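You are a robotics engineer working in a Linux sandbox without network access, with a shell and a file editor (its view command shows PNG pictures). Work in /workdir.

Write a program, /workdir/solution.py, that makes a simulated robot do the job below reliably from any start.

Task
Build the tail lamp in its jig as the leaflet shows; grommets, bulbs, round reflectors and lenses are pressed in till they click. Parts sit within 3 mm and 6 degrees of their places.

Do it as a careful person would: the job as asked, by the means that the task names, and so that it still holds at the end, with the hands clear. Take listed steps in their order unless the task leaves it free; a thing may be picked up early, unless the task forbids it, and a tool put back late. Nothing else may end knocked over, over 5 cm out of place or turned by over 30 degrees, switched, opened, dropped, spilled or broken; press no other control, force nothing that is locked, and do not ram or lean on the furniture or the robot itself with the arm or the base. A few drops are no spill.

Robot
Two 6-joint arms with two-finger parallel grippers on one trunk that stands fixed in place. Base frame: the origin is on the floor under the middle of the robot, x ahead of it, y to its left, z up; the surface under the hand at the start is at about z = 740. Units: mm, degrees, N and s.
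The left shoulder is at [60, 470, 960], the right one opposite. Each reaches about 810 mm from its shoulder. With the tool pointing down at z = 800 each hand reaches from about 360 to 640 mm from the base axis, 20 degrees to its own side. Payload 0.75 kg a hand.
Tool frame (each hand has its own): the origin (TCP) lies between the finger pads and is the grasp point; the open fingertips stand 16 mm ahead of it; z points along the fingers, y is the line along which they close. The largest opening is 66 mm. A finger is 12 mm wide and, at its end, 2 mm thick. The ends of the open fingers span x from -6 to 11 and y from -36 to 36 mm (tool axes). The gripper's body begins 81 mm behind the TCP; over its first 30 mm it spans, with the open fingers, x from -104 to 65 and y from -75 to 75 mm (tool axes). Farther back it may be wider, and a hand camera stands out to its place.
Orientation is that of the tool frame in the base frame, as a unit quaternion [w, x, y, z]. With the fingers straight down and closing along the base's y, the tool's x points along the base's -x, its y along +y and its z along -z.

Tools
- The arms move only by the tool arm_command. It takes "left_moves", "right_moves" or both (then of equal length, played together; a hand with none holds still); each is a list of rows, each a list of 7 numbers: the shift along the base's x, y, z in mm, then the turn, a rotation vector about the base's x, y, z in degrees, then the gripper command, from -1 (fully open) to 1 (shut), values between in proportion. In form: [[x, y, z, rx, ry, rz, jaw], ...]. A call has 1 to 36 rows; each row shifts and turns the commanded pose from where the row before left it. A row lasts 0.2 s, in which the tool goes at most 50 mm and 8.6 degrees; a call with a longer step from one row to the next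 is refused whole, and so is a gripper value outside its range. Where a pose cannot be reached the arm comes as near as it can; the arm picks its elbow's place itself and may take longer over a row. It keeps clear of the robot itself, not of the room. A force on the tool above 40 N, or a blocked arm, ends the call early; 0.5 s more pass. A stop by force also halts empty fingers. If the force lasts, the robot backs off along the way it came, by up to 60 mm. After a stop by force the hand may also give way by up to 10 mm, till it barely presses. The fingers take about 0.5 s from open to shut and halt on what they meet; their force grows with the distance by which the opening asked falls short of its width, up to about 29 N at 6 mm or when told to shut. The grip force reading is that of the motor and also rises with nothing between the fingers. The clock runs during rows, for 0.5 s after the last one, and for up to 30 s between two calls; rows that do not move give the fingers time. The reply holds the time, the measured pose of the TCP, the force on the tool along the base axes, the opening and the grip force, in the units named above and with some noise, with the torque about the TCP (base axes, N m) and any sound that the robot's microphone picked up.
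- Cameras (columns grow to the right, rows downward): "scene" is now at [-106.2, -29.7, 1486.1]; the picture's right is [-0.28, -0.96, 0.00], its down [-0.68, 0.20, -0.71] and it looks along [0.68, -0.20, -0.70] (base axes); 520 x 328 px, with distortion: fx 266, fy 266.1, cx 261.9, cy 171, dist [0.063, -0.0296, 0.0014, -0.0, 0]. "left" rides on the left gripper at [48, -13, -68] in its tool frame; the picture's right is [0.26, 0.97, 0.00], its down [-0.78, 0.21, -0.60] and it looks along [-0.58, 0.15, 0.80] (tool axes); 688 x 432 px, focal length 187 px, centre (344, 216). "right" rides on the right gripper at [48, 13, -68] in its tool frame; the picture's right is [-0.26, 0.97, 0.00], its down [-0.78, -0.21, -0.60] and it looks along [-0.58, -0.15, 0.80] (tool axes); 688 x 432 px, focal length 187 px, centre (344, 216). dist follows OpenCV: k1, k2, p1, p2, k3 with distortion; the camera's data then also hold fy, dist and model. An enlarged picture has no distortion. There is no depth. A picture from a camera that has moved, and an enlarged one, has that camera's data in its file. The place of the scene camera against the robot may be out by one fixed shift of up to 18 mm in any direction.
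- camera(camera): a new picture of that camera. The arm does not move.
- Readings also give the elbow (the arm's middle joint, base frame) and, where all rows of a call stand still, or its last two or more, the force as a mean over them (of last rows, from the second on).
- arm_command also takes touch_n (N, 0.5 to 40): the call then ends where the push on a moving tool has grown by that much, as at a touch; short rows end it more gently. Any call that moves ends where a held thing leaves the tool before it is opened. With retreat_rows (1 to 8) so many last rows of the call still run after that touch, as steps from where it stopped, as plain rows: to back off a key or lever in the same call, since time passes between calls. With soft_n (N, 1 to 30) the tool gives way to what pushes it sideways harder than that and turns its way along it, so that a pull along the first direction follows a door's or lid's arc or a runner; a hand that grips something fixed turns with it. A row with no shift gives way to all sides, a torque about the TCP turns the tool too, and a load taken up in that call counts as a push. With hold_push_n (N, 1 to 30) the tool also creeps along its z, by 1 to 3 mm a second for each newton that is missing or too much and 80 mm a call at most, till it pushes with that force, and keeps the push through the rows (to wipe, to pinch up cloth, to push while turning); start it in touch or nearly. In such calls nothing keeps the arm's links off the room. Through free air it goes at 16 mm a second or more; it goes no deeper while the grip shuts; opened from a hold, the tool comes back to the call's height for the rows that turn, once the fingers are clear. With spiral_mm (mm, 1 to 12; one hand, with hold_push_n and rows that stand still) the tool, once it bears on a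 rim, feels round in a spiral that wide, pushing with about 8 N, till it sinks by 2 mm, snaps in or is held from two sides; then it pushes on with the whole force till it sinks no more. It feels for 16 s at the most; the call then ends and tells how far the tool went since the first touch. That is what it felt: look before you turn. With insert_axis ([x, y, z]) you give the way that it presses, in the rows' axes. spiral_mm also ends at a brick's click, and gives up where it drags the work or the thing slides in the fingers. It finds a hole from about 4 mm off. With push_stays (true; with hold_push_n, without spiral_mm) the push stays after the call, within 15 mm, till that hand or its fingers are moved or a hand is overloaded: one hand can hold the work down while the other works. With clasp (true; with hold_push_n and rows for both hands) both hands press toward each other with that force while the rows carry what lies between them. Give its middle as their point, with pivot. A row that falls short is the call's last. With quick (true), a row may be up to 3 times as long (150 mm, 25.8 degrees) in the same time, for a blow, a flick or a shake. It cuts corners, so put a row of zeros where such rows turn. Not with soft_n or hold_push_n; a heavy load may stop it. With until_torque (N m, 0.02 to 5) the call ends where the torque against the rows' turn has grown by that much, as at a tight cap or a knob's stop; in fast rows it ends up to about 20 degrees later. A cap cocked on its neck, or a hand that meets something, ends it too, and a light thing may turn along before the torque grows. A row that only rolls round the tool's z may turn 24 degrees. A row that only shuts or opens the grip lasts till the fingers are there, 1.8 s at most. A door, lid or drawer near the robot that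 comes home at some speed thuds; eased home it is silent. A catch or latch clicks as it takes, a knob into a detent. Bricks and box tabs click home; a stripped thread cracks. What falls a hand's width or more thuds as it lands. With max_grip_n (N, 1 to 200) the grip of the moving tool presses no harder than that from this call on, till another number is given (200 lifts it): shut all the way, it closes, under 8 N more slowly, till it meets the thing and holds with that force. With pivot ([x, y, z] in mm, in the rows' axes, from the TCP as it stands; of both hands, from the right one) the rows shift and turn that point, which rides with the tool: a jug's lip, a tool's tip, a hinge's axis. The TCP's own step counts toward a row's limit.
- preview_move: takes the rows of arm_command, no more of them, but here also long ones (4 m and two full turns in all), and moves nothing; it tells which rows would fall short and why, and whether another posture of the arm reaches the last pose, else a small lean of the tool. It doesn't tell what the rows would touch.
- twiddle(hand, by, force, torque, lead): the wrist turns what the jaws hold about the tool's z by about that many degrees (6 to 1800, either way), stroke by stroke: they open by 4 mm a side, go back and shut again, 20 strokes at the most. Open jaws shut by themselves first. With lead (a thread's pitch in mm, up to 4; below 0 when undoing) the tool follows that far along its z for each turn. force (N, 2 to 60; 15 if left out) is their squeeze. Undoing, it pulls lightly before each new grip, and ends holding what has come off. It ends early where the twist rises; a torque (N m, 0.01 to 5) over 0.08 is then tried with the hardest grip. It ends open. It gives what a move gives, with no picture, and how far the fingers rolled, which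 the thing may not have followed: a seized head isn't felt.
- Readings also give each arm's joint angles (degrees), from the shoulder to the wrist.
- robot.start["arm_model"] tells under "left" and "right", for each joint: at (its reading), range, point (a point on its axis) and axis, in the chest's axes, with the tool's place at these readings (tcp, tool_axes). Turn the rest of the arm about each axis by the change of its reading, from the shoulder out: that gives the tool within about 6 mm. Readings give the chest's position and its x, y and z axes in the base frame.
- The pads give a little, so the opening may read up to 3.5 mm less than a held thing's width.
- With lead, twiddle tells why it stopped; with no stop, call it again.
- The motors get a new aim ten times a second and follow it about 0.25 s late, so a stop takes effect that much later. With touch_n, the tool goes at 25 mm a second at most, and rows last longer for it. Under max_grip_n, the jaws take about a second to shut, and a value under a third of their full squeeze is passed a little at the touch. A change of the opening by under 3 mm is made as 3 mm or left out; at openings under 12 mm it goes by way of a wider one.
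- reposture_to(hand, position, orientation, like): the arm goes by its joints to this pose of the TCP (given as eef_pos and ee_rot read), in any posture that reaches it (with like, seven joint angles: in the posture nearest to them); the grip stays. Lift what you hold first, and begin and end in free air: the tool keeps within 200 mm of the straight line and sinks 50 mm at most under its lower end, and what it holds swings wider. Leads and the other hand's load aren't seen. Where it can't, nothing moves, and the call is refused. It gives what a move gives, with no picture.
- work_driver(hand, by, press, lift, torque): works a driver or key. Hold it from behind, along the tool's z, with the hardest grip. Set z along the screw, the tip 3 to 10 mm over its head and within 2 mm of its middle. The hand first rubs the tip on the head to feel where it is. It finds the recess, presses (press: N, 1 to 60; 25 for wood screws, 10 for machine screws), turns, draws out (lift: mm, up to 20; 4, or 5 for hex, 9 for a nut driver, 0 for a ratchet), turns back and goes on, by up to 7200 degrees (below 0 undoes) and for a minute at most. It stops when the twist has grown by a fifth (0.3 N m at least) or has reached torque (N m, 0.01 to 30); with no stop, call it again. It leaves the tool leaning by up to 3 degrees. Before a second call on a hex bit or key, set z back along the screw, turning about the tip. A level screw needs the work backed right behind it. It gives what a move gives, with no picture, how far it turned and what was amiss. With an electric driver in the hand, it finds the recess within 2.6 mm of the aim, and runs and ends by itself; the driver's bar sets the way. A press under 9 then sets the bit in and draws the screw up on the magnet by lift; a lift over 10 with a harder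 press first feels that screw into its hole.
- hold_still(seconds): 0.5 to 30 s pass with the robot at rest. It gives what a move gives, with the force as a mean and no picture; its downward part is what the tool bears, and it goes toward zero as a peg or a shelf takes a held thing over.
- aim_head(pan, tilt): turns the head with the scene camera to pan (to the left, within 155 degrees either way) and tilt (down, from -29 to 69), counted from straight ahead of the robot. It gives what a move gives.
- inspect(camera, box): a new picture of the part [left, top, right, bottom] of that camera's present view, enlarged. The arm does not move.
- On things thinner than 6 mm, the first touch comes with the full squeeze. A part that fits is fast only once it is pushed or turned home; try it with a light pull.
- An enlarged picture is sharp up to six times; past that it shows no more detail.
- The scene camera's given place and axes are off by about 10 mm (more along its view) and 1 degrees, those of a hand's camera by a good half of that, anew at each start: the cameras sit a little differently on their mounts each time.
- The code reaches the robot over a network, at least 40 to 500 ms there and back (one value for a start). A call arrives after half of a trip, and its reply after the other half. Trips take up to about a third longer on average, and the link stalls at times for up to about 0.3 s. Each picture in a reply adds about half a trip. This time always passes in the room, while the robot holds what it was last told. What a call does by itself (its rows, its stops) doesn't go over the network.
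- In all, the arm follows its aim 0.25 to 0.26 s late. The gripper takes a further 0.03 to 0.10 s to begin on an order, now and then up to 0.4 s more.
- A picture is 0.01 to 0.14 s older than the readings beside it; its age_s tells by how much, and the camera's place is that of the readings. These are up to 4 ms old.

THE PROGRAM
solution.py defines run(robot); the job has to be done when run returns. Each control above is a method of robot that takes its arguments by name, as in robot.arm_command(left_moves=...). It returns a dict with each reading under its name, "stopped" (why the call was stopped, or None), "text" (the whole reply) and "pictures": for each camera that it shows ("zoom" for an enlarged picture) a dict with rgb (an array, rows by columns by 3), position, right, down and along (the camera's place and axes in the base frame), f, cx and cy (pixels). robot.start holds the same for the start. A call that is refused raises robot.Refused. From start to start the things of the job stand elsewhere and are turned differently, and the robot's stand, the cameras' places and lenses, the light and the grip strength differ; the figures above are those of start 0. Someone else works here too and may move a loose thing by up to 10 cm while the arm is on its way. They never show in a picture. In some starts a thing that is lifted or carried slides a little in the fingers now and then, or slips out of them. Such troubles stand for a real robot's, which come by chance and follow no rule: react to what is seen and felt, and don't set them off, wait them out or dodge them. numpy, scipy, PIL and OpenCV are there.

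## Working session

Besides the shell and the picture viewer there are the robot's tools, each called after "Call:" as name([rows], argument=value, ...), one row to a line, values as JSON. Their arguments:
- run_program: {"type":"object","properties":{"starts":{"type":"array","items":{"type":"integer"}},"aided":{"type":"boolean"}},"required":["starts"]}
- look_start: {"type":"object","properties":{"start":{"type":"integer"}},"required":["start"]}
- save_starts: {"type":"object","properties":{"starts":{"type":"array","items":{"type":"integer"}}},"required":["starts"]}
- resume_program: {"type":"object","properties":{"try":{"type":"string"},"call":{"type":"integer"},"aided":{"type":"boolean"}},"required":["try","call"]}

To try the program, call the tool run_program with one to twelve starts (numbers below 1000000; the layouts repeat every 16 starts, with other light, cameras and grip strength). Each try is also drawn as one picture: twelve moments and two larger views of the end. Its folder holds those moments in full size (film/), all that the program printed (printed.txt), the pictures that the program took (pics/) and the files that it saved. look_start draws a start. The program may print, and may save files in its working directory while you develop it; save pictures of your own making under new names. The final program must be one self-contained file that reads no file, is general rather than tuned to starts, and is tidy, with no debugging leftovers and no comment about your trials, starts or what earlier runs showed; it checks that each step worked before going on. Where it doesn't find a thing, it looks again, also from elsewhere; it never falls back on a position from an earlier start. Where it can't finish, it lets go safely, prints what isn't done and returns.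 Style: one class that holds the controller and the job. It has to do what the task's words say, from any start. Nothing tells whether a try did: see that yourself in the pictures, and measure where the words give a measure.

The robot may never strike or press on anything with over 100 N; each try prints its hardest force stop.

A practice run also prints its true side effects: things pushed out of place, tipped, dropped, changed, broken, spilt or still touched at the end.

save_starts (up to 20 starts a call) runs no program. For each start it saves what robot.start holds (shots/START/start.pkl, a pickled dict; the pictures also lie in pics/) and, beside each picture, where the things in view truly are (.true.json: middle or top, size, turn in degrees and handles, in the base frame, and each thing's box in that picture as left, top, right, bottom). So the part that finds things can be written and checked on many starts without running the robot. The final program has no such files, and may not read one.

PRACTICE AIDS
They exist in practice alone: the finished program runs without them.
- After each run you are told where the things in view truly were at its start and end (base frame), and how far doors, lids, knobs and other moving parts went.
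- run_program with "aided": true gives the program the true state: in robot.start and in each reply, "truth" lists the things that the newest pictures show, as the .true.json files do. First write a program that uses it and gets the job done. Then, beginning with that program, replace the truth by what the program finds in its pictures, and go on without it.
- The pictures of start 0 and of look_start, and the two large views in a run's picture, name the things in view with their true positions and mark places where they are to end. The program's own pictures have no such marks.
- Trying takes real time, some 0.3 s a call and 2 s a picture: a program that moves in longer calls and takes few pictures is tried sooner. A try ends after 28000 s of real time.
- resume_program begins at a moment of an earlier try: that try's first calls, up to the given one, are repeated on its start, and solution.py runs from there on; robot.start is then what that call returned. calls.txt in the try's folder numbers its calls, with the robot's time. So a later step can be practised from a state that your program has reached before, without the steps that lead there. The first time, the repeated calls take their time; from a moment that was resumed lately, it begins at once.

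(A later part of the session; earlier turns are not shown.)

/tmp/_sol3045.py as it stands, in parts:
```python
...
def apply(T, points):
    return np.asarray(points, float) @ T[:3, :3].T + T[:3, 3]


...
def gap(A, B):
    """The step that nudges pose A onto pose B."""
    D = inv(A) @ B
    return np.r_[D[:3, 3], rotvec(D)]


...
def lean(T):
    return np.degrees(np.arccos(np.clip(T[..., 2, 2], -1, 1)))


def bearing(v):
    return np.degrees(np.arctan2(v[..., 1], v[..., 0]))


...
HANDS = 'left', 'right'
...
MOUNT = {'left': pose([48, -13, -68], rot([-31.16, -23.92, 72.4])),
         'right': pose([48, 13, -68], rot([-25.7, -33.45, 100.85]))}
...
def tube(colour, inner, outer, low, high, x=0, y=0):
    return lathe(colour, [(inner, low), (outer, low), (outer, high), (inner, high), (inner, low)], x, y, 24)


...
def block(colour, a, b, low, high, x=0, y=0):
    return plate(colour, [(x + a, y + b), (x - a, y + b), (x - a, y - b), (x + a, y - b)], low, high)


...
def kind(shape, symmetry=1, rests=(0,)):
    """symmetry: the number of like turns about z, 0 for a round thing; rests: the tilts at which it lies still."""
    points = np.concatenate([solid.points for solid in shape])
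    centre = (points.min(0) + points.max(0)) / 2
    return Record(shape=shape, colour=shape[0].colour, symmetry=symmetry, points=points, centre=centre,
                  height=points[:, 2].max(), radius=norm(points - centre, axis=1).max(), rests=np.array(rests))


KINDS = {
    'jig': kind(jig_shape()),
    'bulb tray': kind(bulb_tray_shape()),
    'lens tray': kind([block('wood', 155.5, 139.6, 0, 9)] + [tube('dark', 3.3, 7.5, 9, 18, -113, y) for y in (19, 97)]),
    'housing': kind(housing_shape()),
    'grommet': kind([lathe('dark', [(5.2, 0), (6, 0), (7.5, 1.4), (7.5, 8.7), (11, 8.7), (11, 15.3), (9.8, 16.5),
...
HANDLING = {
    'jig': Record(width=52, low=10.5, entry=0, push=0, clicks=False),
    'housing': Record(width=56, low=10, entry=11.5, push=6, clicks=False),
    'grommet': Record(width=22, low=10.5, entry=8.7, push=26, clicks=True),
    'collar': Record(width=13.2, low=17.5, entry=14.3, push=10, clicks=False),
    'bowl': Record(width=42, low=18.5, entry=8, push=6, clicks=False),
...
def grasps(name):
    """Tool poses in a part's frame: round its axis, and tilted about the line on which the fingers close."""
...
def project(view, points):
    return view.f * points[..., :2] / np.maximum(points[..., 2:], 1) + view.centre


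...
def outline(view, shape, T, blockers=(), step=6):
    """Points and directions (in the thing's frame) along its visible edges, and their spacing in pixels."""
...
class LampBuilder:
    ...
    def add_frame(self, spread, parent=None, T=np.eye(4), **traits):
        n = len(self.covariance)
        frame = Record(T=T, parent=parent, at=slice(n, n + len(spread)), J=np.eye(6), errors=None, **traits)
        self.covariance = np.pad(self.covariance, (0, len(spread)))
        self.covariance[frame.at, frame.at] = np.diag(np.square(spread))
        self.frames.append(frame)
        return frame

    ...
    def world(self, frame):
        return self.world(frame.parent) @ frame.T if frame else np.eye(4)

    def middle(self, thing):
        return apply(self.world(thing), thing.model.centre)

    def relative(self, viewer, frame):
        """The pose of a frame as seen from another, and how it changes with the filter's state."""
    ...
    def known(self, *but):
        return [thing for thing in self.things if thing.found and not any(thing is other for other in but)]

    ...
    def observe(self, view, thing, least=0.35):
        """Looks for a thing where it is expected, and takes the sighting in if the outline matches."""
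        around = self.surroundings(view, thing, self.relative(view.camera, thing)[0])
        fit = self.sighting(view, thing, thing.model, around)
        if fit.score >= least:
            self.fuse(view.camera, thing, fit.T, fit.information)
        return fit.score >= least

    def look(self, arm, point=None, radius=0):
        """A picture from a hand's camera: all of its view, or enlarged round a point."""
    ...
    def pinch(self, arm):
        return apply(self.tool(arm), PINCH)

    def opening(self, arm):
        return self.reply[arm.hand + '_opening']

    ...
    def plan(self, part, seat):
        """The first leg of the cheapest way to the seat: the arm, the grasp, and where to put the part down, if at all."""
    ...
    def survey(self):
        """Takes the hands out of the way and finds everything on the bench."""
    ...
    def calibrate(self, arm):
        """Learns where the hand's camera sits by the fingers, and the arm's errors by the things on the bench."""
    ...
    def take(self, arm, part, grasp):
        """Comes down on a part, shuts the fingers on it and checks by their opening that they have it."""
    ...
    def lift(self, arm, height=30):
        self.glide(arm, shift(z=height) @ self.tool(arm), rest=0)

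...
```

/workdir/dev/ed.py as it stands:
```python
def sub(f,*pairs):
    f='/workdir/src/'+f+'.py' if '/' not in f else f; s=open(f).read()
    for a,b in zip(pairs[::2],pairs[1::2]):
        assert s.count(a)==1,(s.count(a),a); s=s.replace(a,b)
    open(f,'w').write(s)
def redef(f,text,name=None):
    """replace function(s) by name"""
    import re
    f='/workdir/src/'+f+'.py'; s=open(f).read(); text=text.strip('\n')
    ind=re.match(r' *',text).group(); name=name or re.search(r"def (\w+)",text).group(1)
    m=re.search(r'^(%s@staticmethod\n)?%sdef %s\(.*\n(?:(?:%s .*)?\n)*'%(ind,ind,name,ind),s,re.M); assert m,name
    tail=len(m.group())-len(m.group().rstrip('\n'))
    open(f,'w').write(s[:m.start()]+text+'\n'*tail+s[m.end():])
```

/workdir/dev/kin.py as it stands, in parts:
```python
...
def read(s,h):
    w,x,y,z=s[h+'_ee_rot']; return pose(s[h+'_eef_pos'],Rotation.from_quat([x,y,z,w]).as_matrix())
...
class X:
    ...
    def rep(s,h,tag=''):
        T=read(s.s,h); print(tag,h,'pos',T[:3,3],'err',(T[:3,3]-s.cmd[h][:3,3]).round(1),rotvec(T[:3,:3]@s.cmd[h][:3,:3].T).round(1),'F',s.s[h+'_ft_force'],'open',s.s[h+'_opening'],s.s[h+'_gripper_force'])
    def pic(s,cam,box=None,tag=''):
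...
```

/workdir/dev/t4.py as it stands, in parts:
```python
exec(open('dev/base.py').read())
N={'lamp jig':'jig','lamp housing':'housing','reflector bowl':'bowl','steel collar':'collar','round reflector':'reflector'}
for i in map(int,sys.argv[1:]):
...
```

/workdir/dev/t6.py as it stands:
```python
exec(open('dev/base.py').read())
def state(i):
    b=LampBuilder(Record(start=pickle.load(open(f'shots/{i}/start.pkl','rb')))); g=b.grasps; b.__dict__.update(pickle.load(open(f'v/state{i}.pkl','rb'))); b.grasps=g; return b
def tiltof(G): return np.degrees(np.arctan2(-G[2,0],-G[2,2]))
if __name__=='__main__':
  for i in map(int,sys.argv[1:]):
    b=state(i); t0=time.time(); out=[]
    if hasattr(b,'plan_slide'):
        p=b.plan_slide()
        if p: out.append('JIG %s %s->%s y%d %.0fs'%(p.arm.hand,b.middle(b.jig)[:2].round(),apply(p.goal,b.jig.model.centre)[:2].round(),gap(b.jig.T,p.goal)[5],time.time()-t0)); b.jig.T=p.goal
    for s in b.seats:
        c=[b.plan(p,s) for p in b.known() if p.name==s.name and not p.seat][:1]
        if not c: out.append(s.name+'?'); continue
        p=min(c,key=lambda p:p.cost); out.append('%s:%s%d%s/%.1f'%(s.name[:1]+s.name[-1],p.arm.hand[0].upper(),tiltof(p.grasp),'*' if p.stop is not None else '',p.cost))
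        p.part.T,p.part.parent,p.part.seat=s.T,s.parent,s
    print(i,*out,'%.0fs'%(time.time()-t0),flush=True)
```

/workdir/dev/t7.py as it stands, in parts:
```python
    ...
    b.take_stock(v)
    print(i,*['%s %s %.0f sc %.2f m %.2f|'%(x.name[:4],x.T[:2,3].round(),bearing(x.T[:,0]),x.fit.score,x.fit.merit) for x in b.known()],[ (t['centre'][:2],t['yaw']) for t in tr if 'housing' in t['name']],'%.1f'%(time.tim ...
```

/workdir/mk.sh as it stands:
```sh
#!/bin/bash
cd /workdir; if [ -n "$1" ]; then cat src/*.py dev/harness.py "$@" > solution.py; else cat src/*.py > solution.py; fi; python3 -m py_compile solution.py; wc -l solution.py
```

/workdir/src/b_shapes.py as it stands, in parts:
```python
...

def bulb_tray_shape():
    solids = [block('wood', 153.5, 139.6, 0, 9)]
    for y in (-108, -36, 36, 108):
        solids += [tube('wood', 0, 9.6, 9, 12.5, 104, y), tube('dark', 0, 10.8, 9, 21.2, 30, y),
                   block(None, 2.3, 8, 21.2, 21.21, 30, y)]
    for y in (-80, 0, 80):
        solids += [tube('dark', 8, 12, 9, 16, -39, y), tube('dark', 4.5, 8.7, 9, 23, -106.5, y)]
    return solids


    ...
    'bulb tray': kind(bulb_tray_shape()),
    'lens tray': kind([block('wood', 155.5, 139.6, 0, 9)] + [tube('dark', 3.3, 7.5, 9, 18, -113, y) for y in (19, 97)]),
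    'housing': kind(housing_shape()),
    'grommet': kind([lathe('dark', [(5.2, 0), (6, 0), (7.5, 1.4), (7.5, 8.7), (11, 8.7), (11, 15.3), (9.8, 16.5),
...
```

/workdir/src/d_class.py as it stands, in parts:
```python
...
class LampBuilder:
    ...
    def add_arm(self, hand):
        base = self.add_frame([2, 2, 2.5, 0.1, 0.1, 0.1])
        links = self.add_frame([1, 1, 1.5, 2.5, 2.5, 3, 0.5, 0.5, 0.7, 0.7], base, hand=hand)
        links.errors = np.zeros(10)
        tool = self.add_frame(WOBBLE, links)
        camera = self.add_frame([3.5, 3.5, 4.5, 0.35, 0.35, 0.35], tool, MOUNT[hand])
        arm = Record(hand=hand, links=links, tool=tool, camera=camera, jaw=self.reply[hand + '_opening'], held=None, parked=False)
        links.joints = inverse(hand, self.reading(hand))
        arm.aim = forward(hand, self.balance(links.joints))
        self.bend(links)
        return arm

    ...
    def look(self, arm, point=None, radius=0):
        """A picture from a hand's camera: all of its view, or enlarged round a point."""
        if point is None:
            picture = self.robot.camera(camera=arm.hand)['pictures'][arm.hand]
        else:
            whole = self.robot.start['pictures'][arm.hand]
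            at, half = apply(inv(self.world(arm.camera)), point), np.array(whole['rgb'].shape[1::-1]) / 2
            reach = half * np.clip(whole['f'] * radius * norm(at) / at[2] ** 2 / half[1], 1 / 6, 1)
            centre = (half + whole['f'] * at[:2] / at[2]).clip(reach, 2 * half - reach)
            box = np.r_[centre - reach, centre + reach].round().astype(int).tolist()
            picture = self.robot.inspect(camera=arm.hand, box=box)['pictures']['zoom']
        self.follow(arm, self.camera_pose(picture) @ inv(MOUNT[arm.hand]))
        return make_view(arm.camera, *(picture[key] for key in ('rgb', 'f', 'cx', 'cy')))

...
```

View /workdir/v/a.png

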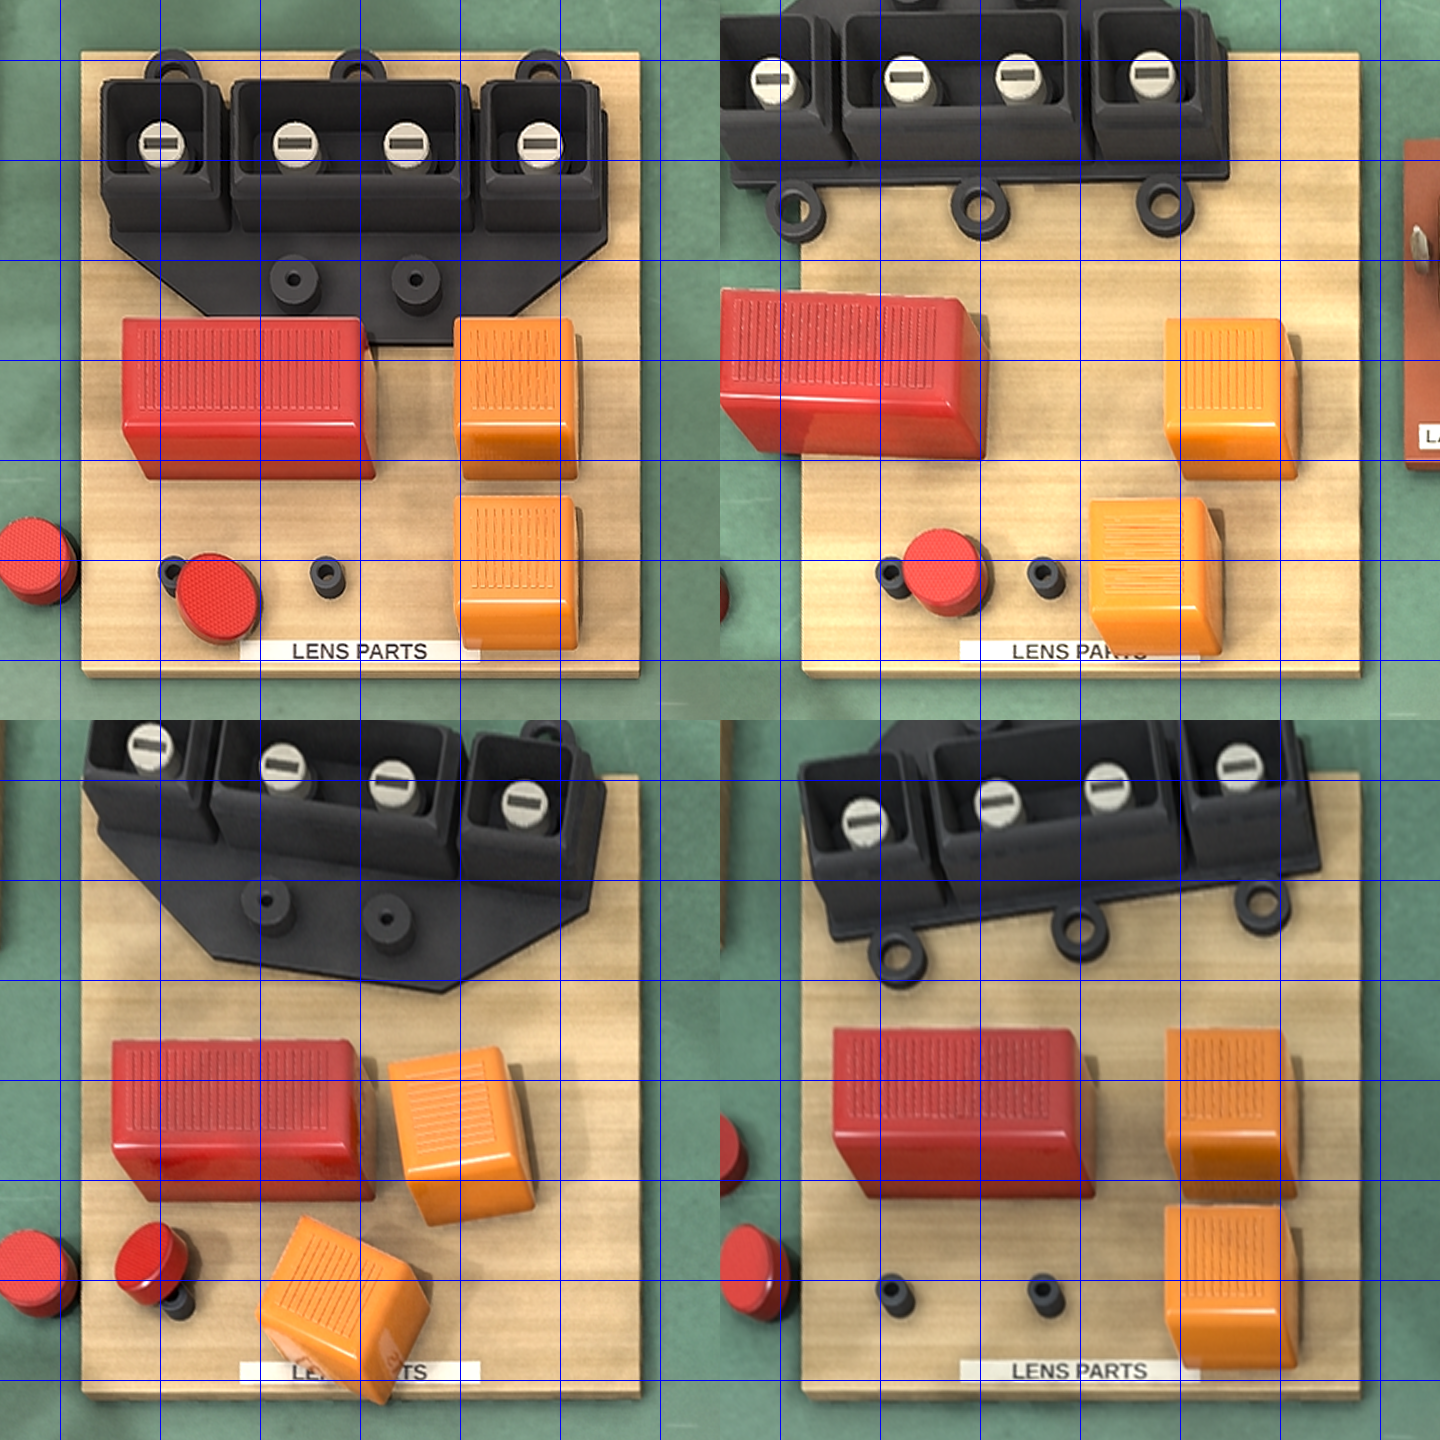

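```bash
cd /workdir && python3 - <<'EOF'
exec(open('dev/ed.py').read())
sub('b_shapes','''    'lens tray': kind([block('wood', 155.5, 139.6, 0, 9)] + [tube('dark', 3.3, 7.5, 9, 18, -113, y) for y in (19, 97)]),
''','''    'lens tray': kind(tray_shape() + [tube('dark', 3.5, 8, 9, 20, -112, y) for y in (15, 90.5)]),
''','''def bulb_tray_shape():
    solids = [block('wood', 153.5, 139.6, 0, 9)]
''','''def tray_shape():
    return [block('wood', 154.2, 139.6, 0, 9), block('white', 5.3, 60, 9, 9.1, -145.5)]


def bulb_tray_shape():
    solids = tray_shape()
''')
EOF
python3 dev/t4.py 0 1 2 3 4 5 6 7 > v/o1 & python3 dev/t4.py 8 9 10 11 12 13 14 15 > v/o2; wait; cat v/o1 v/o2
```

```text
0 52s missing [] low [] 
    amber bulb[316.0, -500.0] d[-3.  0. -0.] tilt 1/0 dy -21 sc 0.53 
    white bulb[501.0, -425.0] d[-2. -1. -0.] tilt 1/0 dy -21 sc 0.54 
    white bulb[345.0, -408.0] d[-1. -1. -0.] tilt 2/0 dy -25 sc 0.64
1 73s missing [] low ['lens tray 0.55 0.50', 'bowl 0.49 0.55', 'amber bulb 0.41 0.50', 'amber bulb 0.44 0.46'] 
    bowl[720.0, -263.0] d[   7. -115.    1.] tilt 63/21 dy 0 sc 0.49 
    amber bulb[421.0, -446.0] d[ 1. -1. -0.] tilt 0/0 dy 8 sc 0.44 
    white bulb[619.0, -273.0] d[ 2. -0. -0.] tilt 1/0 dy 25 sc 0.55
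2 73s missing [] low []
3 65s missing [] low [] 
    collar[340.0, -479.0] d[-5.  5.  7.] tilt 0/0 dy 0 sc 0.57 
    white bulb[515.0, -392.0] d[-3.  1.  1.] tilt 80/90 dy 0 sc 0.52
4 48s missing [] low ['lens tray 0.54 0.49', 'bowl 0.46 0.48', 'bowl 0.44 0.31', 'amber bulb 0.44 0.54', 'amber bulb 0.38 0.51'] 
    bowl[706.0, -182.0] d[24. -0.  2.] tilt 70/22 dy 0 sc 0.46 
    bowl[720.0, -313.0] d[-68. -52.   5.] tilt 0/21 dy 0 sc 0.67 
    amber bulb[494.0, -203.0] d[-0. -1.  0.] tilt 1/0 dy -35 sc 0.44 
    white bulb[407.0, -379.0] d[-2.  0.  0.] tilt 0/0 dy 59 sc 0.83 
    amber bulb[550.0, -446.0] d[-2. -0.  0.] tilt 0/0 dy -19 sc 0.38
5 47s missing ['grommet', 'white bulb'] low ['bowl 0.55 0.53', 'amber bulb 0.44 0.51'] 
    amber bulb[514.0, -202.0] d[-3. -1. -0.] tilt 1/0 dy -44 sc 0.44 
    white bulb[632.0, -316.0] d[-172.  -61.   20.] tilt 1/90 dy 0 sc 0.62
6 38s missing [] low ['lens tray 0.58 0.52', 'amber bulb 0.43 0.51', 'reflector 0.54 0.53', 'reflector 0.54 0.47'] 
    white bulb[452.0, -323.0] d[-1. -1.  0.] tilt 1/0 dy -33 sc 0.57 
    amber bulb[496.0, -483.0] d[-3. -1. -0.] tilt 0/0 dy -17 sc 0.59
7 35s missing [] low ['lens tray 0.58 0.52', 'amber bulb 0.41 0.49'] 
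    amber bulb[383.0, -203.0] d[-1. -1. -0.] tilt 1/0 dy -9 sc 0.41 
    white bulb[373.0, -281.0] d[ 1. -2.  0.] tilt 0/0 dy -35 sc 0.54
8 65s missing ['white bulb'] low ['lens tray 0.60 0.54'] 
    amber bulb[382.0, -308.0] d[1. 1. 0.] tilt 1/0 dy 18 sc 0.42 
    white bulb[349.0, -407.0] d[ 83. -62.   0.] tilt 0/0 dy -86 sc 0.68 
    white bulb[430.0, -466.0] d[ 2. -3. -2.] tilt 0/0 dy -59 sc 0.68
9 64s missing [] low [] 
    white bulb[612.0, -336.0] d[-14.   3.   9.] tilt 1/0 dy -23 sc 0.55 
    amber bulb[494.0, -563.0] d[-6. -1.  0.] tilt 0/0 dy 12 sc 0.59
10 72s missing [] low ['lens tray 0.46 0.47', 'amber bulb 0.38 0.50'] 
    white bulb[612.0, -282.0] d[-9.  5.  9.] tilt 1/0 dy -29 sc 0.52
11 64s missing [] low ['lens tray 0.51 0.53', 'bowl 0.45 0.49', 'amber bulb 0.40 0.54'] 
    white bulb[634.0, -283.0] d[ 17.  -7. -11.] tilt 86/0 dy -80 sc 0.62 
    white bulb[611.0, -362.0] d[-1. -0.  0.] tilt 0/0 dy 35 sc 0.51 
    amber bulb[652.0, -514.0] d[-3.  0.  0.] tilt 0/0 dy -13 sc 0.52
12 51s missing [] low ['lens tray 0.54 0.54'] 
    amber bulb[369.0, -438.0] d[ 1. -1. -0.] tilt 1/0 dy -11 sc 0.43 
    white bulb[537.0, -366.0] d[ 0. -0.  0.] tilt 2/0 dy 35 sc 0.55 
    white bulb[312.0, -366.0] d[ 0. -1.  0.] tilt 1/0 dy 22 sc 0.65 
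    amber bulb[501.0, -518.0] d[-0.  0.  0.] tilt 1/0 dy -71 sc 0.53
13 46s missing ['grommet'] low ['amber bulb 0.38 0.53'] 
    collar[385.0, -480.0] d[-10.   8.   8.] tilt 0/0 dy 0 sc 0.57 
    amber bulb[498.0, -448.0] d[-3.  0.  0.] tilt 0/0 dy 29 sc 0.38
14 38s missing [] low ['amber bulb 0.41 0.48'] 
    amber bulb[443.0, -297.0] d[-2. -0.  0.] tilt 1/0 dy -39 sc 0.41 
    white bulb[664.0, -434.0] d[ 19. -11. -11.] tilt 90/0 dy 16 sc 0.64 
    white bulb[500.0, -351.0] d[ 1. -1.  0.] tilt 1/0 dy 23 sc 0.58
15 43s missing [] low ['lens tray 0.58 0.52', 'collar 0.34 0.34', 'amber bulb 0.45 0.53'] 
    collar[617.0, -483.0] d[-14.   7.  10.] tilt 70/71 dy 0 sc 0.34 
    white bulb[583.0, -343.0] d[-1. -1.  0.] tilt 1/0 dy -32 sc 0.49
```

```bash
cd /workdir; (python3 dev/t6.py 0 1 2 3 > v/o1 2>&1 & python3 dev/t6.py 8 10 13 > v/o2 2>&1; wait); cat v/o1 v/o2
```

```text
0 hg:L-180/inf gt:R7/0.9 gt:R7/0.9 gt:R7/0.9 cr:L-180/inf cr:R7/0.2 cr:R7/0.2 bl:R7/0.9 bl:R7/0.2 bl:R7/0.2 bl:R7/0.9 wb:R15/0.9 wb:R15/0.9 ab:R15/0.9 ab:R15/1.0 rr:L29/0.9 rr:L22/0.3 rs:L-180/inf as:R15/0.1 as:R29/0.9 2s
1 hg:L-180/inf gt:L-180/inf gt:L-180/inf gt:R29/4.8 cr:R-7*/7.2 cr:L-180/inf cr:R29/1.8 bl:R7*/5.8 bl:R37/2.1 bl:L-180/inf bl:R90*/7.1 wb:R37/4.4 wb:R29/3.5 ab:R7*/5.8 ab:R22/1.1 rr:L22/0.7 rr:L37/1.5 rs:L-180/inf as:L45/4.2 as:L7*/5.1 9s
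2 hg:L37/2.1 gt:R7/0.9 gt:R-7/1.1 gt:R15/1.3 cr:R7/0.2 cr:R7/0.2 cr:R15/0.4 bl:R7/0.9 bl:R7/0.2 bl:R7/0.2 bl:R7/0.9 wb:R15/0.9 wb:R15/0.9 ab:R15/0.9 ab:R15/0.9 rr:L29/1.8 rr:L-44*/15.0 rs:L37/2.3 as:L15/0.2 as:R15/0.1 2s
3 hg:L29/1.1 gt:R0*/5.2 gt:R22/3.5 gt:R-7/1.1 cr:R0*/4.4 cr:R22/0.8 cr:R7/0.2 bl:R29/1.9 bl:R22/0.6 bl:R-7/0.8 bl:R7/0.9 wb:R22/1.2 wb:R52*/6.9 ab:R90*/11.4 ab:R15/0.9 rr:L-180/inf rr:L-180/inf rs:L29/1.1 as:L7/0.1 as:L0*/4.0 6s
8 hg:L-180/inf gt:R7/0.9 gt:R-7/1.1 gt:R7/1.0 cr:R7/0.2 cr:R-7/0.4 cr:R-15/0.8 bl:R7/0.9 bl:R7/0.2 bl:R7/0.2 bl:R7/0.9 wb:R15/0.9 white bulb? ab:R15/0.9 ab:R15/0.9 rr:R22/3.3 rr:L-30*/4.2 rs:L45*/7.9 as:R15/0.1 as:R29/1.0 3s
10 hg:L22/0.7 gt:R7/0.9 gt:R15/1.0 gt:R37/6.4 cr:R7/0.2 cr:R15/0.3 cr:R29/1.8 bl:R7/0.9 bl:R7/0.2 bl:R7/0.2 bl:R-22/2.3 wb:R15/0.9 wb:R15/0.9 ab:R-44*/6.9 ab:R22/1.1 rr:L22/1.0 rr:L-37/2.9 rs:L29/0.9 as:L7/0.0 as:L0*/13.9 3s
13 hg:L-180/inf gt:R-22/3.7 gt:R7/0.9 grommet? cr:R22/0.6 cr:R7/0.3 cr:R7/0.0 bl:R29/1.8 bl:R15/0.3 bl:R7/0.2 bl:R7/0.9 wb:R15/1.1 wb:R15/0.9 ab:R52*/11.0 ab:R15/0.9 rr:L-180/inf rr:L29/0.7 rs:L0*/4.1 as:L0*/5.3 as:R45/4.1 3s
```

```bash
cd /workdir && cat > dev/harness.py <<'EOF'


# ======================= dev harness
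import pickle, time, sys, traceback, os, glob
np.set_printoptions(precision=1, suppress=True, linewidth=200)
NAMES = {'lamp jig': 'jig', 'lamp housing': 'housing', 'reflector bowl': 'bowl', 'steel collar': 'collar', 'round reflector': 'reflector', 'rubber grommet': 'grommet'}
LOG = open('dbg.txt', 'w')
def say(*a): print(*a, file=LOG, flush=True)
class Recorder:
    def __init__(s, robot): s.r = robot; s.start = robot.start; s.n = 0; s.truth = robot.start.get('truth'); s.f = open('log.pkl', 'wb'); s.put('start', {}, robot.start); s.clock = robot.start.get('clock', 0)
    def put(s, name, k, a):
        a = dict(a); a['pictures'] = {k: dict(p, rgb=None) for k, p in (a.get('pictures') or {}).items()}; pickle.dump((name, k, a), s.f); s.f.flush()
    def __getattr__(s, name):
        def call(**k):
            a = getattr(s.r, name)(**k); s.n += 1; s.put(name, k, a); s.truth = a.get('truth') or s.truth; s.clock = a.get('clock', s.clock)
            t = a.get('text', '')
            if a.get('stopped') or 'sound' in t.lower() or 'heard' in t.lower(): say('   !!', s.n, a.get('stopped'), [l for l in t.split('\n') if 'sound' in l.lower() or 'heard' in l.lower()])
            return a
        return call
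def overlay(view, items, name, crop=True):
    img = (255 * (view.rgb / 255) ** .75).astype('u1')
    for (shape, T, blk), col in zip(items, [(255, 0, 0), (0, 255, 0), (0, 255, 255)]):
        P, _, _ = outline(view, shape, T, blk, step=4); uv = (project(view, apply(T, P)) + .5).astype(int); img[uv[:, 1], uv[:, 0]] = col
    os.makedirs('o', exist_ok=True); cv2.putText(img, name, (4, 14), 0, .5, (255, 255, 0), 1); cv2.imwrite('o/' + name.split()[0] + '.jpg', img[:, :, ::-1], [1, 93])
class Dev(LampBuilder):
    def sighting(self, view, frame, model, around):
        T, H = self.relative(view.camera, frame); fit = super().sighting(view, frame, model, around); n = getattr(frame, 'name', 'fingers')
        if view.camera is not self.head:
            say('  see', self.robot.n, n, 'sc %.2f' % fit.score, 'innov', gap(T, fit.T), 'sd', np.sqrt(np.diag(H @ self.covariance @ H.T)))
            overlay(view, [(model.shape, T, around(T)), (model.shape, fit.T, around(fit.T))], '%04d_%s %.2f' % (self.robot.n, n.replace(' ', ''), fit.score))
        return fit
    def recognise(self, view, thing, pixel):
        fit = super().recognise(view, thing, pixel)
        if view.camera is not self.head:
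            T = self.relative(view.camera, thing)[0]; say('  rec', self.robot.n, thing.name, 'sc %.2f m %.2f' % (fit.score, fit.merit), 'lean %.0f' % lean(fit.world), 'moved', apply(fit.world, thing.model.centre) - self.middle(thing))
            overlay(view, [(thing.model.shape, T, []), (thing.model.shape, fit.T, [])], '%04d_R%s %.2f' % (self.robot.n, thing.name.replace(' ', ''), fit.score))
        return fit
    def take_stock(self, view):
        super().take_stock(view); eye = inv(self.world(self.head)); img = view.rgb.copy()
        B = [(x.model.shape, eye @ self.world(x)) for x in self.known()]
        for k, (m, T) in enumerate(B):
            P, _, _ = outline(view, m, T, B[:k] + B[k + 1:], step=1.5); uv = (project(view, apply(T, P)) + .5).astype(int); img[uv[:, 1], uv[:, 0]] = [(0, 255, 0), (0, 255, 255), (255, 0, 255), (255, 255, 0)][k % 4]
        os.makedirs('o', exist_ok=True); cv2.imwrite('o/%04d_survey.jpg' % self.robot.n, img[:, :, ::-1], [1, 93]); say('survey', self.robot.n, 'missing', [x.name for x in self.things if not x.found])
    def err(self, thing):
        c = [t for t in self.robot.truth or [] if NAMES.get(t['name'], t['name']) == thing.name]
        if not c: return '?'
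        t = min(c, key=lambda t: norm(self.middle(thing) - t['centre'])); W = self.world(thing)
        return '%s est-true %s yaw %.1f/%s tilt %.1f/%s' % (thing.name, self.middle(thing) - t['centre'], bearing(W[:, 0]), t.get('yaw'), lean(W), t.get('tilt'))
    def save(self):
        d = dict(self.__dict__); d.pop('robot'); d.pop('grasps'); d['reply'] = {k: x for k, x in self.reply.items() if k != 'pictures'}
        os.makedirs('st', exist_ok=True); pickle.dump(d, open('st/%d.pkl' % self.robot.n, 'wb')); say('STATE', self.robot.n, 't=%.0f' % self.robot.clock)
    @classmethod
    def load(cls, r, name, n):
        b = cls.__new__(cls); b.__dict__.update(pickle.load(open(f'/workdir/runs/{name}/st/{n}.pkl', 'rb'))); b.robot = r; r.n = n
        b.grasps = {name: grasps(name) for name in HANDLING}
        for t in b.things: t.model = KINDS[t.name]
        return b
    def state(self, arm, tag=''):
        h = arm.hand; say(' ', tag, self.robot.n, 'pinch', self.pinch(arm), 'F', self.reply[h + '_ft_force'], 'open', self.opening(arm), self.reply[h + '_gripper_force'])
    def snap(self, arm, point, radius=45):
        whole = dict(f=266, cx=262, cy=171); c = apply(inv(self.world(self.head)), point); u = np.array([262, 171]) + 266 * c[:2] / c[2]
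        self.robot.inspect(camera='scene', box=np.r_[u - (43, 27), u + (43, 27)].round().astype(int).tolist())
def run(robot):
    r = Recorder(robot)
    try: main(r)
    except Exception: traceback.print_exc(file=sys.stdout); traceback.print_exc(file=LOG)
EOF
cat > dev/x2.py <<'EOF'
def main(r):
    b=Dev(r); b.survey(); b.save()
    for h in HANDS:
        b.calibrate(b.arms[h]); say(h,b.arms[h].links.errors,gap(MOUNT[h],b.arms[h].camera.T),b.err(b.jig),b.err(b.housing))
    b.save()
    p=b.plan(b.housing,b.seats[0]); say(p.cost,p.arm.hand)
    b.take(p.arm,b.housing,p.grasp); b.state(p.arm,'took'); b.lift(p.arm); b.state(p.arm,'lifted'); b.observe(b.look(p.arm),b.housing); say(b.err(b.housing)); b.save()
EOF
python3 - <<'EOF'
exec(open('dev/ed.py').read())
sub('d_class','''            whole = self.robot.start['pictures'][arm.hand]
            at, half = apply(inv(self.world(arm.camera)), point), np.array(whole['rgb'].shape[1::-1]) / 2
            reach = half * np.clip(whole['f'] * radius * norm(at) / at[2] ** 2 / half[1], 1 / 6, 1)
            centre = (half + whole['f'] * at[:2] / at[2]).clip(reach, 2 * half - reach)
''','''            at, half = apply(inv(self.world(arm.camera)), point), arm.camera.size / 2
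            reach = half * np.clip(arm.camera.f * radius * norm(at) / at[2] ** 2 / half[1], 1 / 6, 1)
            centre = (half + arm.camera.f * at[:2] / at[2]).clip(reach, 2 * half - reach)
''','''        camera = self.add_frame([3.5, 3.5, 4.5, 0.35, 0.35, 0.35], tool, MOUNT[hand])
        arm = Record(hand=hand, links=links, tool=tool, camera=camera, jaw=self.reply[hand + '_opening'], held=None, parked=False)
''','''        picture = self.reply['pictures'][hand]
        camera = self.add_frame([3.5, 3.5, 4.5, 0.35, 0.35, 0.35], tool, MOUNT[hand], f=picture['f'],
                                size=np.array(picture['rgb'].shape[1::-1]))
        arm = Record(hand=hand, links=links, tool=tool, camera=camera, jaw=self.reply[hand + '_opening'], held=None,
                     parked=False, calibrated=False)
''')
EOF
./mk.sh dev/x2.py
```

```text
1373 solution.py
```

Call:
run_program(starts=[10], aided=true)

```text
start 10: the program ran to its end; ended at 109 s after 48 calls; force stops 0; side effects: lamp housing is still touched; picture: runs/016_start10/film.png
truly, at the start (base frame, mm): lamp jig middle [437.0, -50.0, 756.0], turned -1.0 degrees; lamp housing middle [564.0, 281.0, 764.0], turned -97.0 degrees; reflector bowl middle [550.0, -210.0, 762.0], turned -88.0 degrees; reflector bowl middle [553.0, -282.0, 762.0], turned -88.0 degrees; reflector bowl middle [555.0, -354.0, 762.0], turned -88.0 degrees; reflector bowl middle [549.0, -485.0, 758.0], turned -172.0 degrees; steel collar middle [374.0, -268.0, 761.0], turned 81.0 degrees; steel collar middle [337.0, -445.0, 761.0], turned -156.0 degrees; amber bulb middle [439.0, -427.0, 770.0], turned -160.0 degrees; white bulb middle [612.0, -282.0, 761.0], turned -75.0 degrees; white bulb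 middle [488.0, -318.0, 770.0], turned -25.0 degrees; amber bulb middle [494.0, -502.0, 750.0], turned 10.0 degrees; amber lens middle [403.0, 216.0, 767.0], turned -170.0 degrees; red lens middle [408.0, 322.0, 767.0], turned -89.0 degrees; amber lens middle [316.0, 272.0, 767.0], turned -114.0 degrees; round reflector middle [340.0, 368.0, 758.0], turned 55.0 degrees
truly, at the end (base frame, mm): lamp jig middle [437.0, -50.0, 756.0], turned -1.0 degrees; lamp housing middle [561.0, 282.0, 786.0], turned -98.0 degrees; reflector bowl middle [550.0, -210.0, 762.0], turned -88.0 degrees; reflector bowl middle [553.0, -282.0, 762.0], turned -88.0 degrees; reflector bowl middle [555.0, -354.0, 762.0], turned -88.0 degrees; reflector bowl middle [549.0, -485.0, 758.0], turned -172.0 degrees; steel collar middle [374.0, -268.0, 761.0], turned 81.0 degrees; steel collar middle [505.0, -278.0, 761.0], turned 119.0 degrees; steel collar middle [337.0, -445.0, 761.0], turned -156.0 degrees; amber bulb middle [439.0, -427.0, 770.0], turned -160.0 degrees; white bulb middle [612.0, -282.0, 761.0], turned -75.0 degrees; white bulb middle [488.0, -318.0, 770.0], turned -25.0 degrees; amber bulb middle [494.0, -502.0, 750.0], turned 10.0 degrees; amber lens middle [403.0, 216.0, 767.0], turned -170.0 degrees; red lens middle [408.0, 322.0, 767.0], turned -89.0 degrees; amber lens middle [316.0, 272.0, 767.0], turned -114.0 degrees
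```

```bash
cd /workdir && cat runs/016_start10/dbg.txt; head -30 runs/016_start10/calls.txt | cut -c1-150; tail -2 runs/016_start10/calls.txt | cut -c1-150; cat mont.py; ./mont.py v/a.png 3 0.8 $(ls runs/016_start10/o/*.jpg | grep -v survey | head -12)
```

```text
survey 11 missing []
STATE 11 t=10
  see 13 fingers sc 0.89 innov [ 6.4  0.2 -8.2  0.1 -0.1  0. ] sd [3.9 3.6 4.2 0.4 0.3 0.3]
  see 14 jig sc 0.70 innov [-2.  -7.  -1.7  1.6 -2.4 -4. ] sd [17.9 18.5 16.6  2.9  2.7  3.2]
  see 14 bulb tray sc 0.58 innov [ 2.5  0.1 -4.1  0.5 -0.3  0.4] sd [1.1 0.5 1.9 0.4 0.3 0.2]
  see 16 fingers sc 0.80 innov [-0.2 -0.1  0.5 -0.5 -0.1 -0.4] sd [0.1 0.1 0.2 0.2 0.2 0.2]
  see 17 housing sc 0.54 innov [ 0.7  2.8 -0.1 -0.2 -0.3 -0.2] sd [2.2 4.3 2.9 0.6 0.6 0.5]
  see 19 jig sc 0.73 innov [ 0.   0.3  1.   0.1 -0.  -0.1] sd [2.1 1.8 1.6 0.4 0.4 0.4]
  see 19 bulb tray sc 0.50 innov [ 0.4  0.1 -0.5 -0.3 -0.2  0.3] sd [0.9 0.5 1.1 0.2 0.2 0.2]
  see 21 housing sc 0.56 innov [ 0.3  0.6 -0.1  0.  -0.1 -0.1] sd [1.8 1.9 1.7 0.5 0.4 0.4]
  see 21 bulb tray sc 0.47 innov [-2.9 -0.4  1.3  0.   0.  -0.2] sd [2.5 0.8 2.9 0.2 0.3 0.2]
  see 23 jig sc 0.71 innov [ 0.1  0.3  0.1  0.1 -0.1 -0.1] sd [1.6 1.5 1.4 0.3 0.4 0.3]
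  see 23 bulb tray sc 0.51 innov [ 0.6 -0.4 -0.4 -0.1 -0.  -0. ] sd [0.8 0.4 1.2 0.2 0.2 0.2]
left [ 1.4 -0.4  0.7 -2.6 -0.3 -1.6 -0.1 -0.  -0.1 -0. ] [-1.2  0.2 10.1  0.1 -0.4  0. ] jig est-true [3.4 4.3 0. ] yaw -0.6/-1.0 tilt 0.0/0 housing est-true [ 0.3  4.7 -0.9] yaw -97.1/-97.0 tilt 0.6/0
  see 26 fingers sc 0.81 innov [ 2.  -1.3  6.1  0.  -0.1  0.8] sd [3.9 3.6 4.2 0.3 0.4 0.4]
  see 27 jig sc 0.76 innov [-2.5 -5.7 -0.2 -1.  -0.5  0.2] sd [17.4 17.6 16.2  2.8  2.7  3.3]
  see 27 lens tray sc 0.82 innov [ 1.4 -0.5 -1.4 -0.4  0.   0.1] sd [1.2 0.5 2.4 0.5 0.3 0.2]
  see 29 fingers sc 0.89 innov [-0.   0.1 -0.   0.5 -0.   0.5] sd [0.1 0.1 0.3 0.2 0.2 0.1]
  see 30 bulb tray sc 0.70 innov [-1.  -1.7 -1.   0.  -0.3 -0. ] sd [3.3 2.1 2.3 0.5 0.5 0.4]
  see 30 lens tray sc 0.19 innov [-0.5  0.2  0.8  0.   0.2  0.1] sd [1.5 0.5 2.8 0.3 0.3 0.2]
  see 32 jig sc 0.81 innov [-1.3  0.5 -0.5 -0.   0.4  0.3] sd [2.3 2.  1.8 0.4 0.4 0.5]
  see 32 bulb tray sc 0.67 innov [ 0.2 -0.3 -0.9  0.2 -0.   0.2] sd [1.  0.4 1.3 0.2 0.2 0.2]
  see 34 bulb tray sc 0.75 innov [-0.1 -0.6 -0.1  0.1 -0.1 -0.1] sd [1.5 1.4 1.6 0.3 0.4 0.3]
  see 36 jig sc 0.80 innov [-0.6  0.4 -0.9  0.2  0.3  0.1] sd [1.5 1.3 1.4 0.4 0.3 0.3]
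  see 36 lens tray sc 0.81 innov [ 1.2 -0.  -0.7 -0.   0.1 -0.2] sd [1.  0.5 1.4 0.2 0.2 0.2]
right [-0.3  0.3 -0.5  1.2  0.1 -0.5  0.1  0.2  0.   0.1] [ 0.8  5.  -4.   0.   0.6 -0.6] jig est-true [1.2 3.1 0.1] yaw -0.7/-1.0 tilt 0.0/0 housing est-true [-0.8  3.1 -0.9] yaw -97.3/-97.0 tilt 0.7/0
STATE 36 t=89
0.6231020171227724 left
  see 39 housing sc 0.64 innov [-0.2  1.3  1.3  0.6  0.2  0.2] sd [1.3 1.4 1.4 0.5 0.4 0.6]
  took 46 pinch [573.  283.7 762.7] F [4.8, -1.2, 1.7] open 55.4 32.8
  lifted 47 pinch [570.2 284.9 784.7] F [1.5, 0.2, -6.1] open 55.4 32.6
  see 48 housing sc 0.60 innov [-0.9 -0.6  0.8  0.3  0.2  0. ] sd [1.1 1.8 0.8 3.  2.  3. ]
housing est-true [-0.6  3.  -0.7] yaw -97.5/-98.0 tilt 0.8/1
STATE 48 t=109
1 6.4 s arm_command
2 8.7 s arm_command
3 9.8 s aim_head
4 10.0 s inspect
5 10.2 s inspect
6 10.3 s inspect
7 10.5 s inspect
8 10.7 s inspect
9 10.9 s inspect
10 11.1 s inspect
11 11.3 s inspect
12 47.2 s arm_command
13 47.3 s inspect
14 47.7 s camera
15 50.9 s arm_command
16 51.0 s inspect
17 51.3 s camera
18 55.7 s arm_command
19 55.8 s camera
20 59.1 s arm_command
21 59.2 s camera
22 63.0 s arm_command
23 63.1 s camera
24 69.7 s arm_command
25 74.8 s arm_command
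26 74.9 s inspect
27 75.2 s camera
28 78.2 s arm_command
29 78.4 s inspect
30 78.7 s camera
47 109.2 s arm_command
48 109.3 s camera
#!/usr/bin/env python3
# usage: mont.py out cols scale files...
import sys, numpy as np, cv2, os
out,cols,sc=sys.argv[1],int(sys.argv[2]),float(sys.argv[3])
fs=sys.argv[4:]
ims=[cv2.resize(cv2.imread(f),None,fx=sc,fy=sc,interpolation=cv2.INTER_AREA if sc<1 else cv2.INTER_CUBIC) for f in fs]
h=max(i.shape[0] for i in ims); w=max(i.shape[1] for i in ims)
rows=(len(ims)+cols-1)//cols
M=np.zeros((rows*h,cols*w,3),np.uint8)
for k,i in enumerate(ims):
    cv2.putText(i,os.path.basename(fs[k])[:-4][:22],(2,11),0,0.4,(0,255,255),1)
    M[k//cols*h:k//cols*h+i.shape[0],k%cols*w:k%cols*w+i.shape[1]]=i
cv2.imwrite(out,M); print(M.shape)
(1384, 1650, 3)
```

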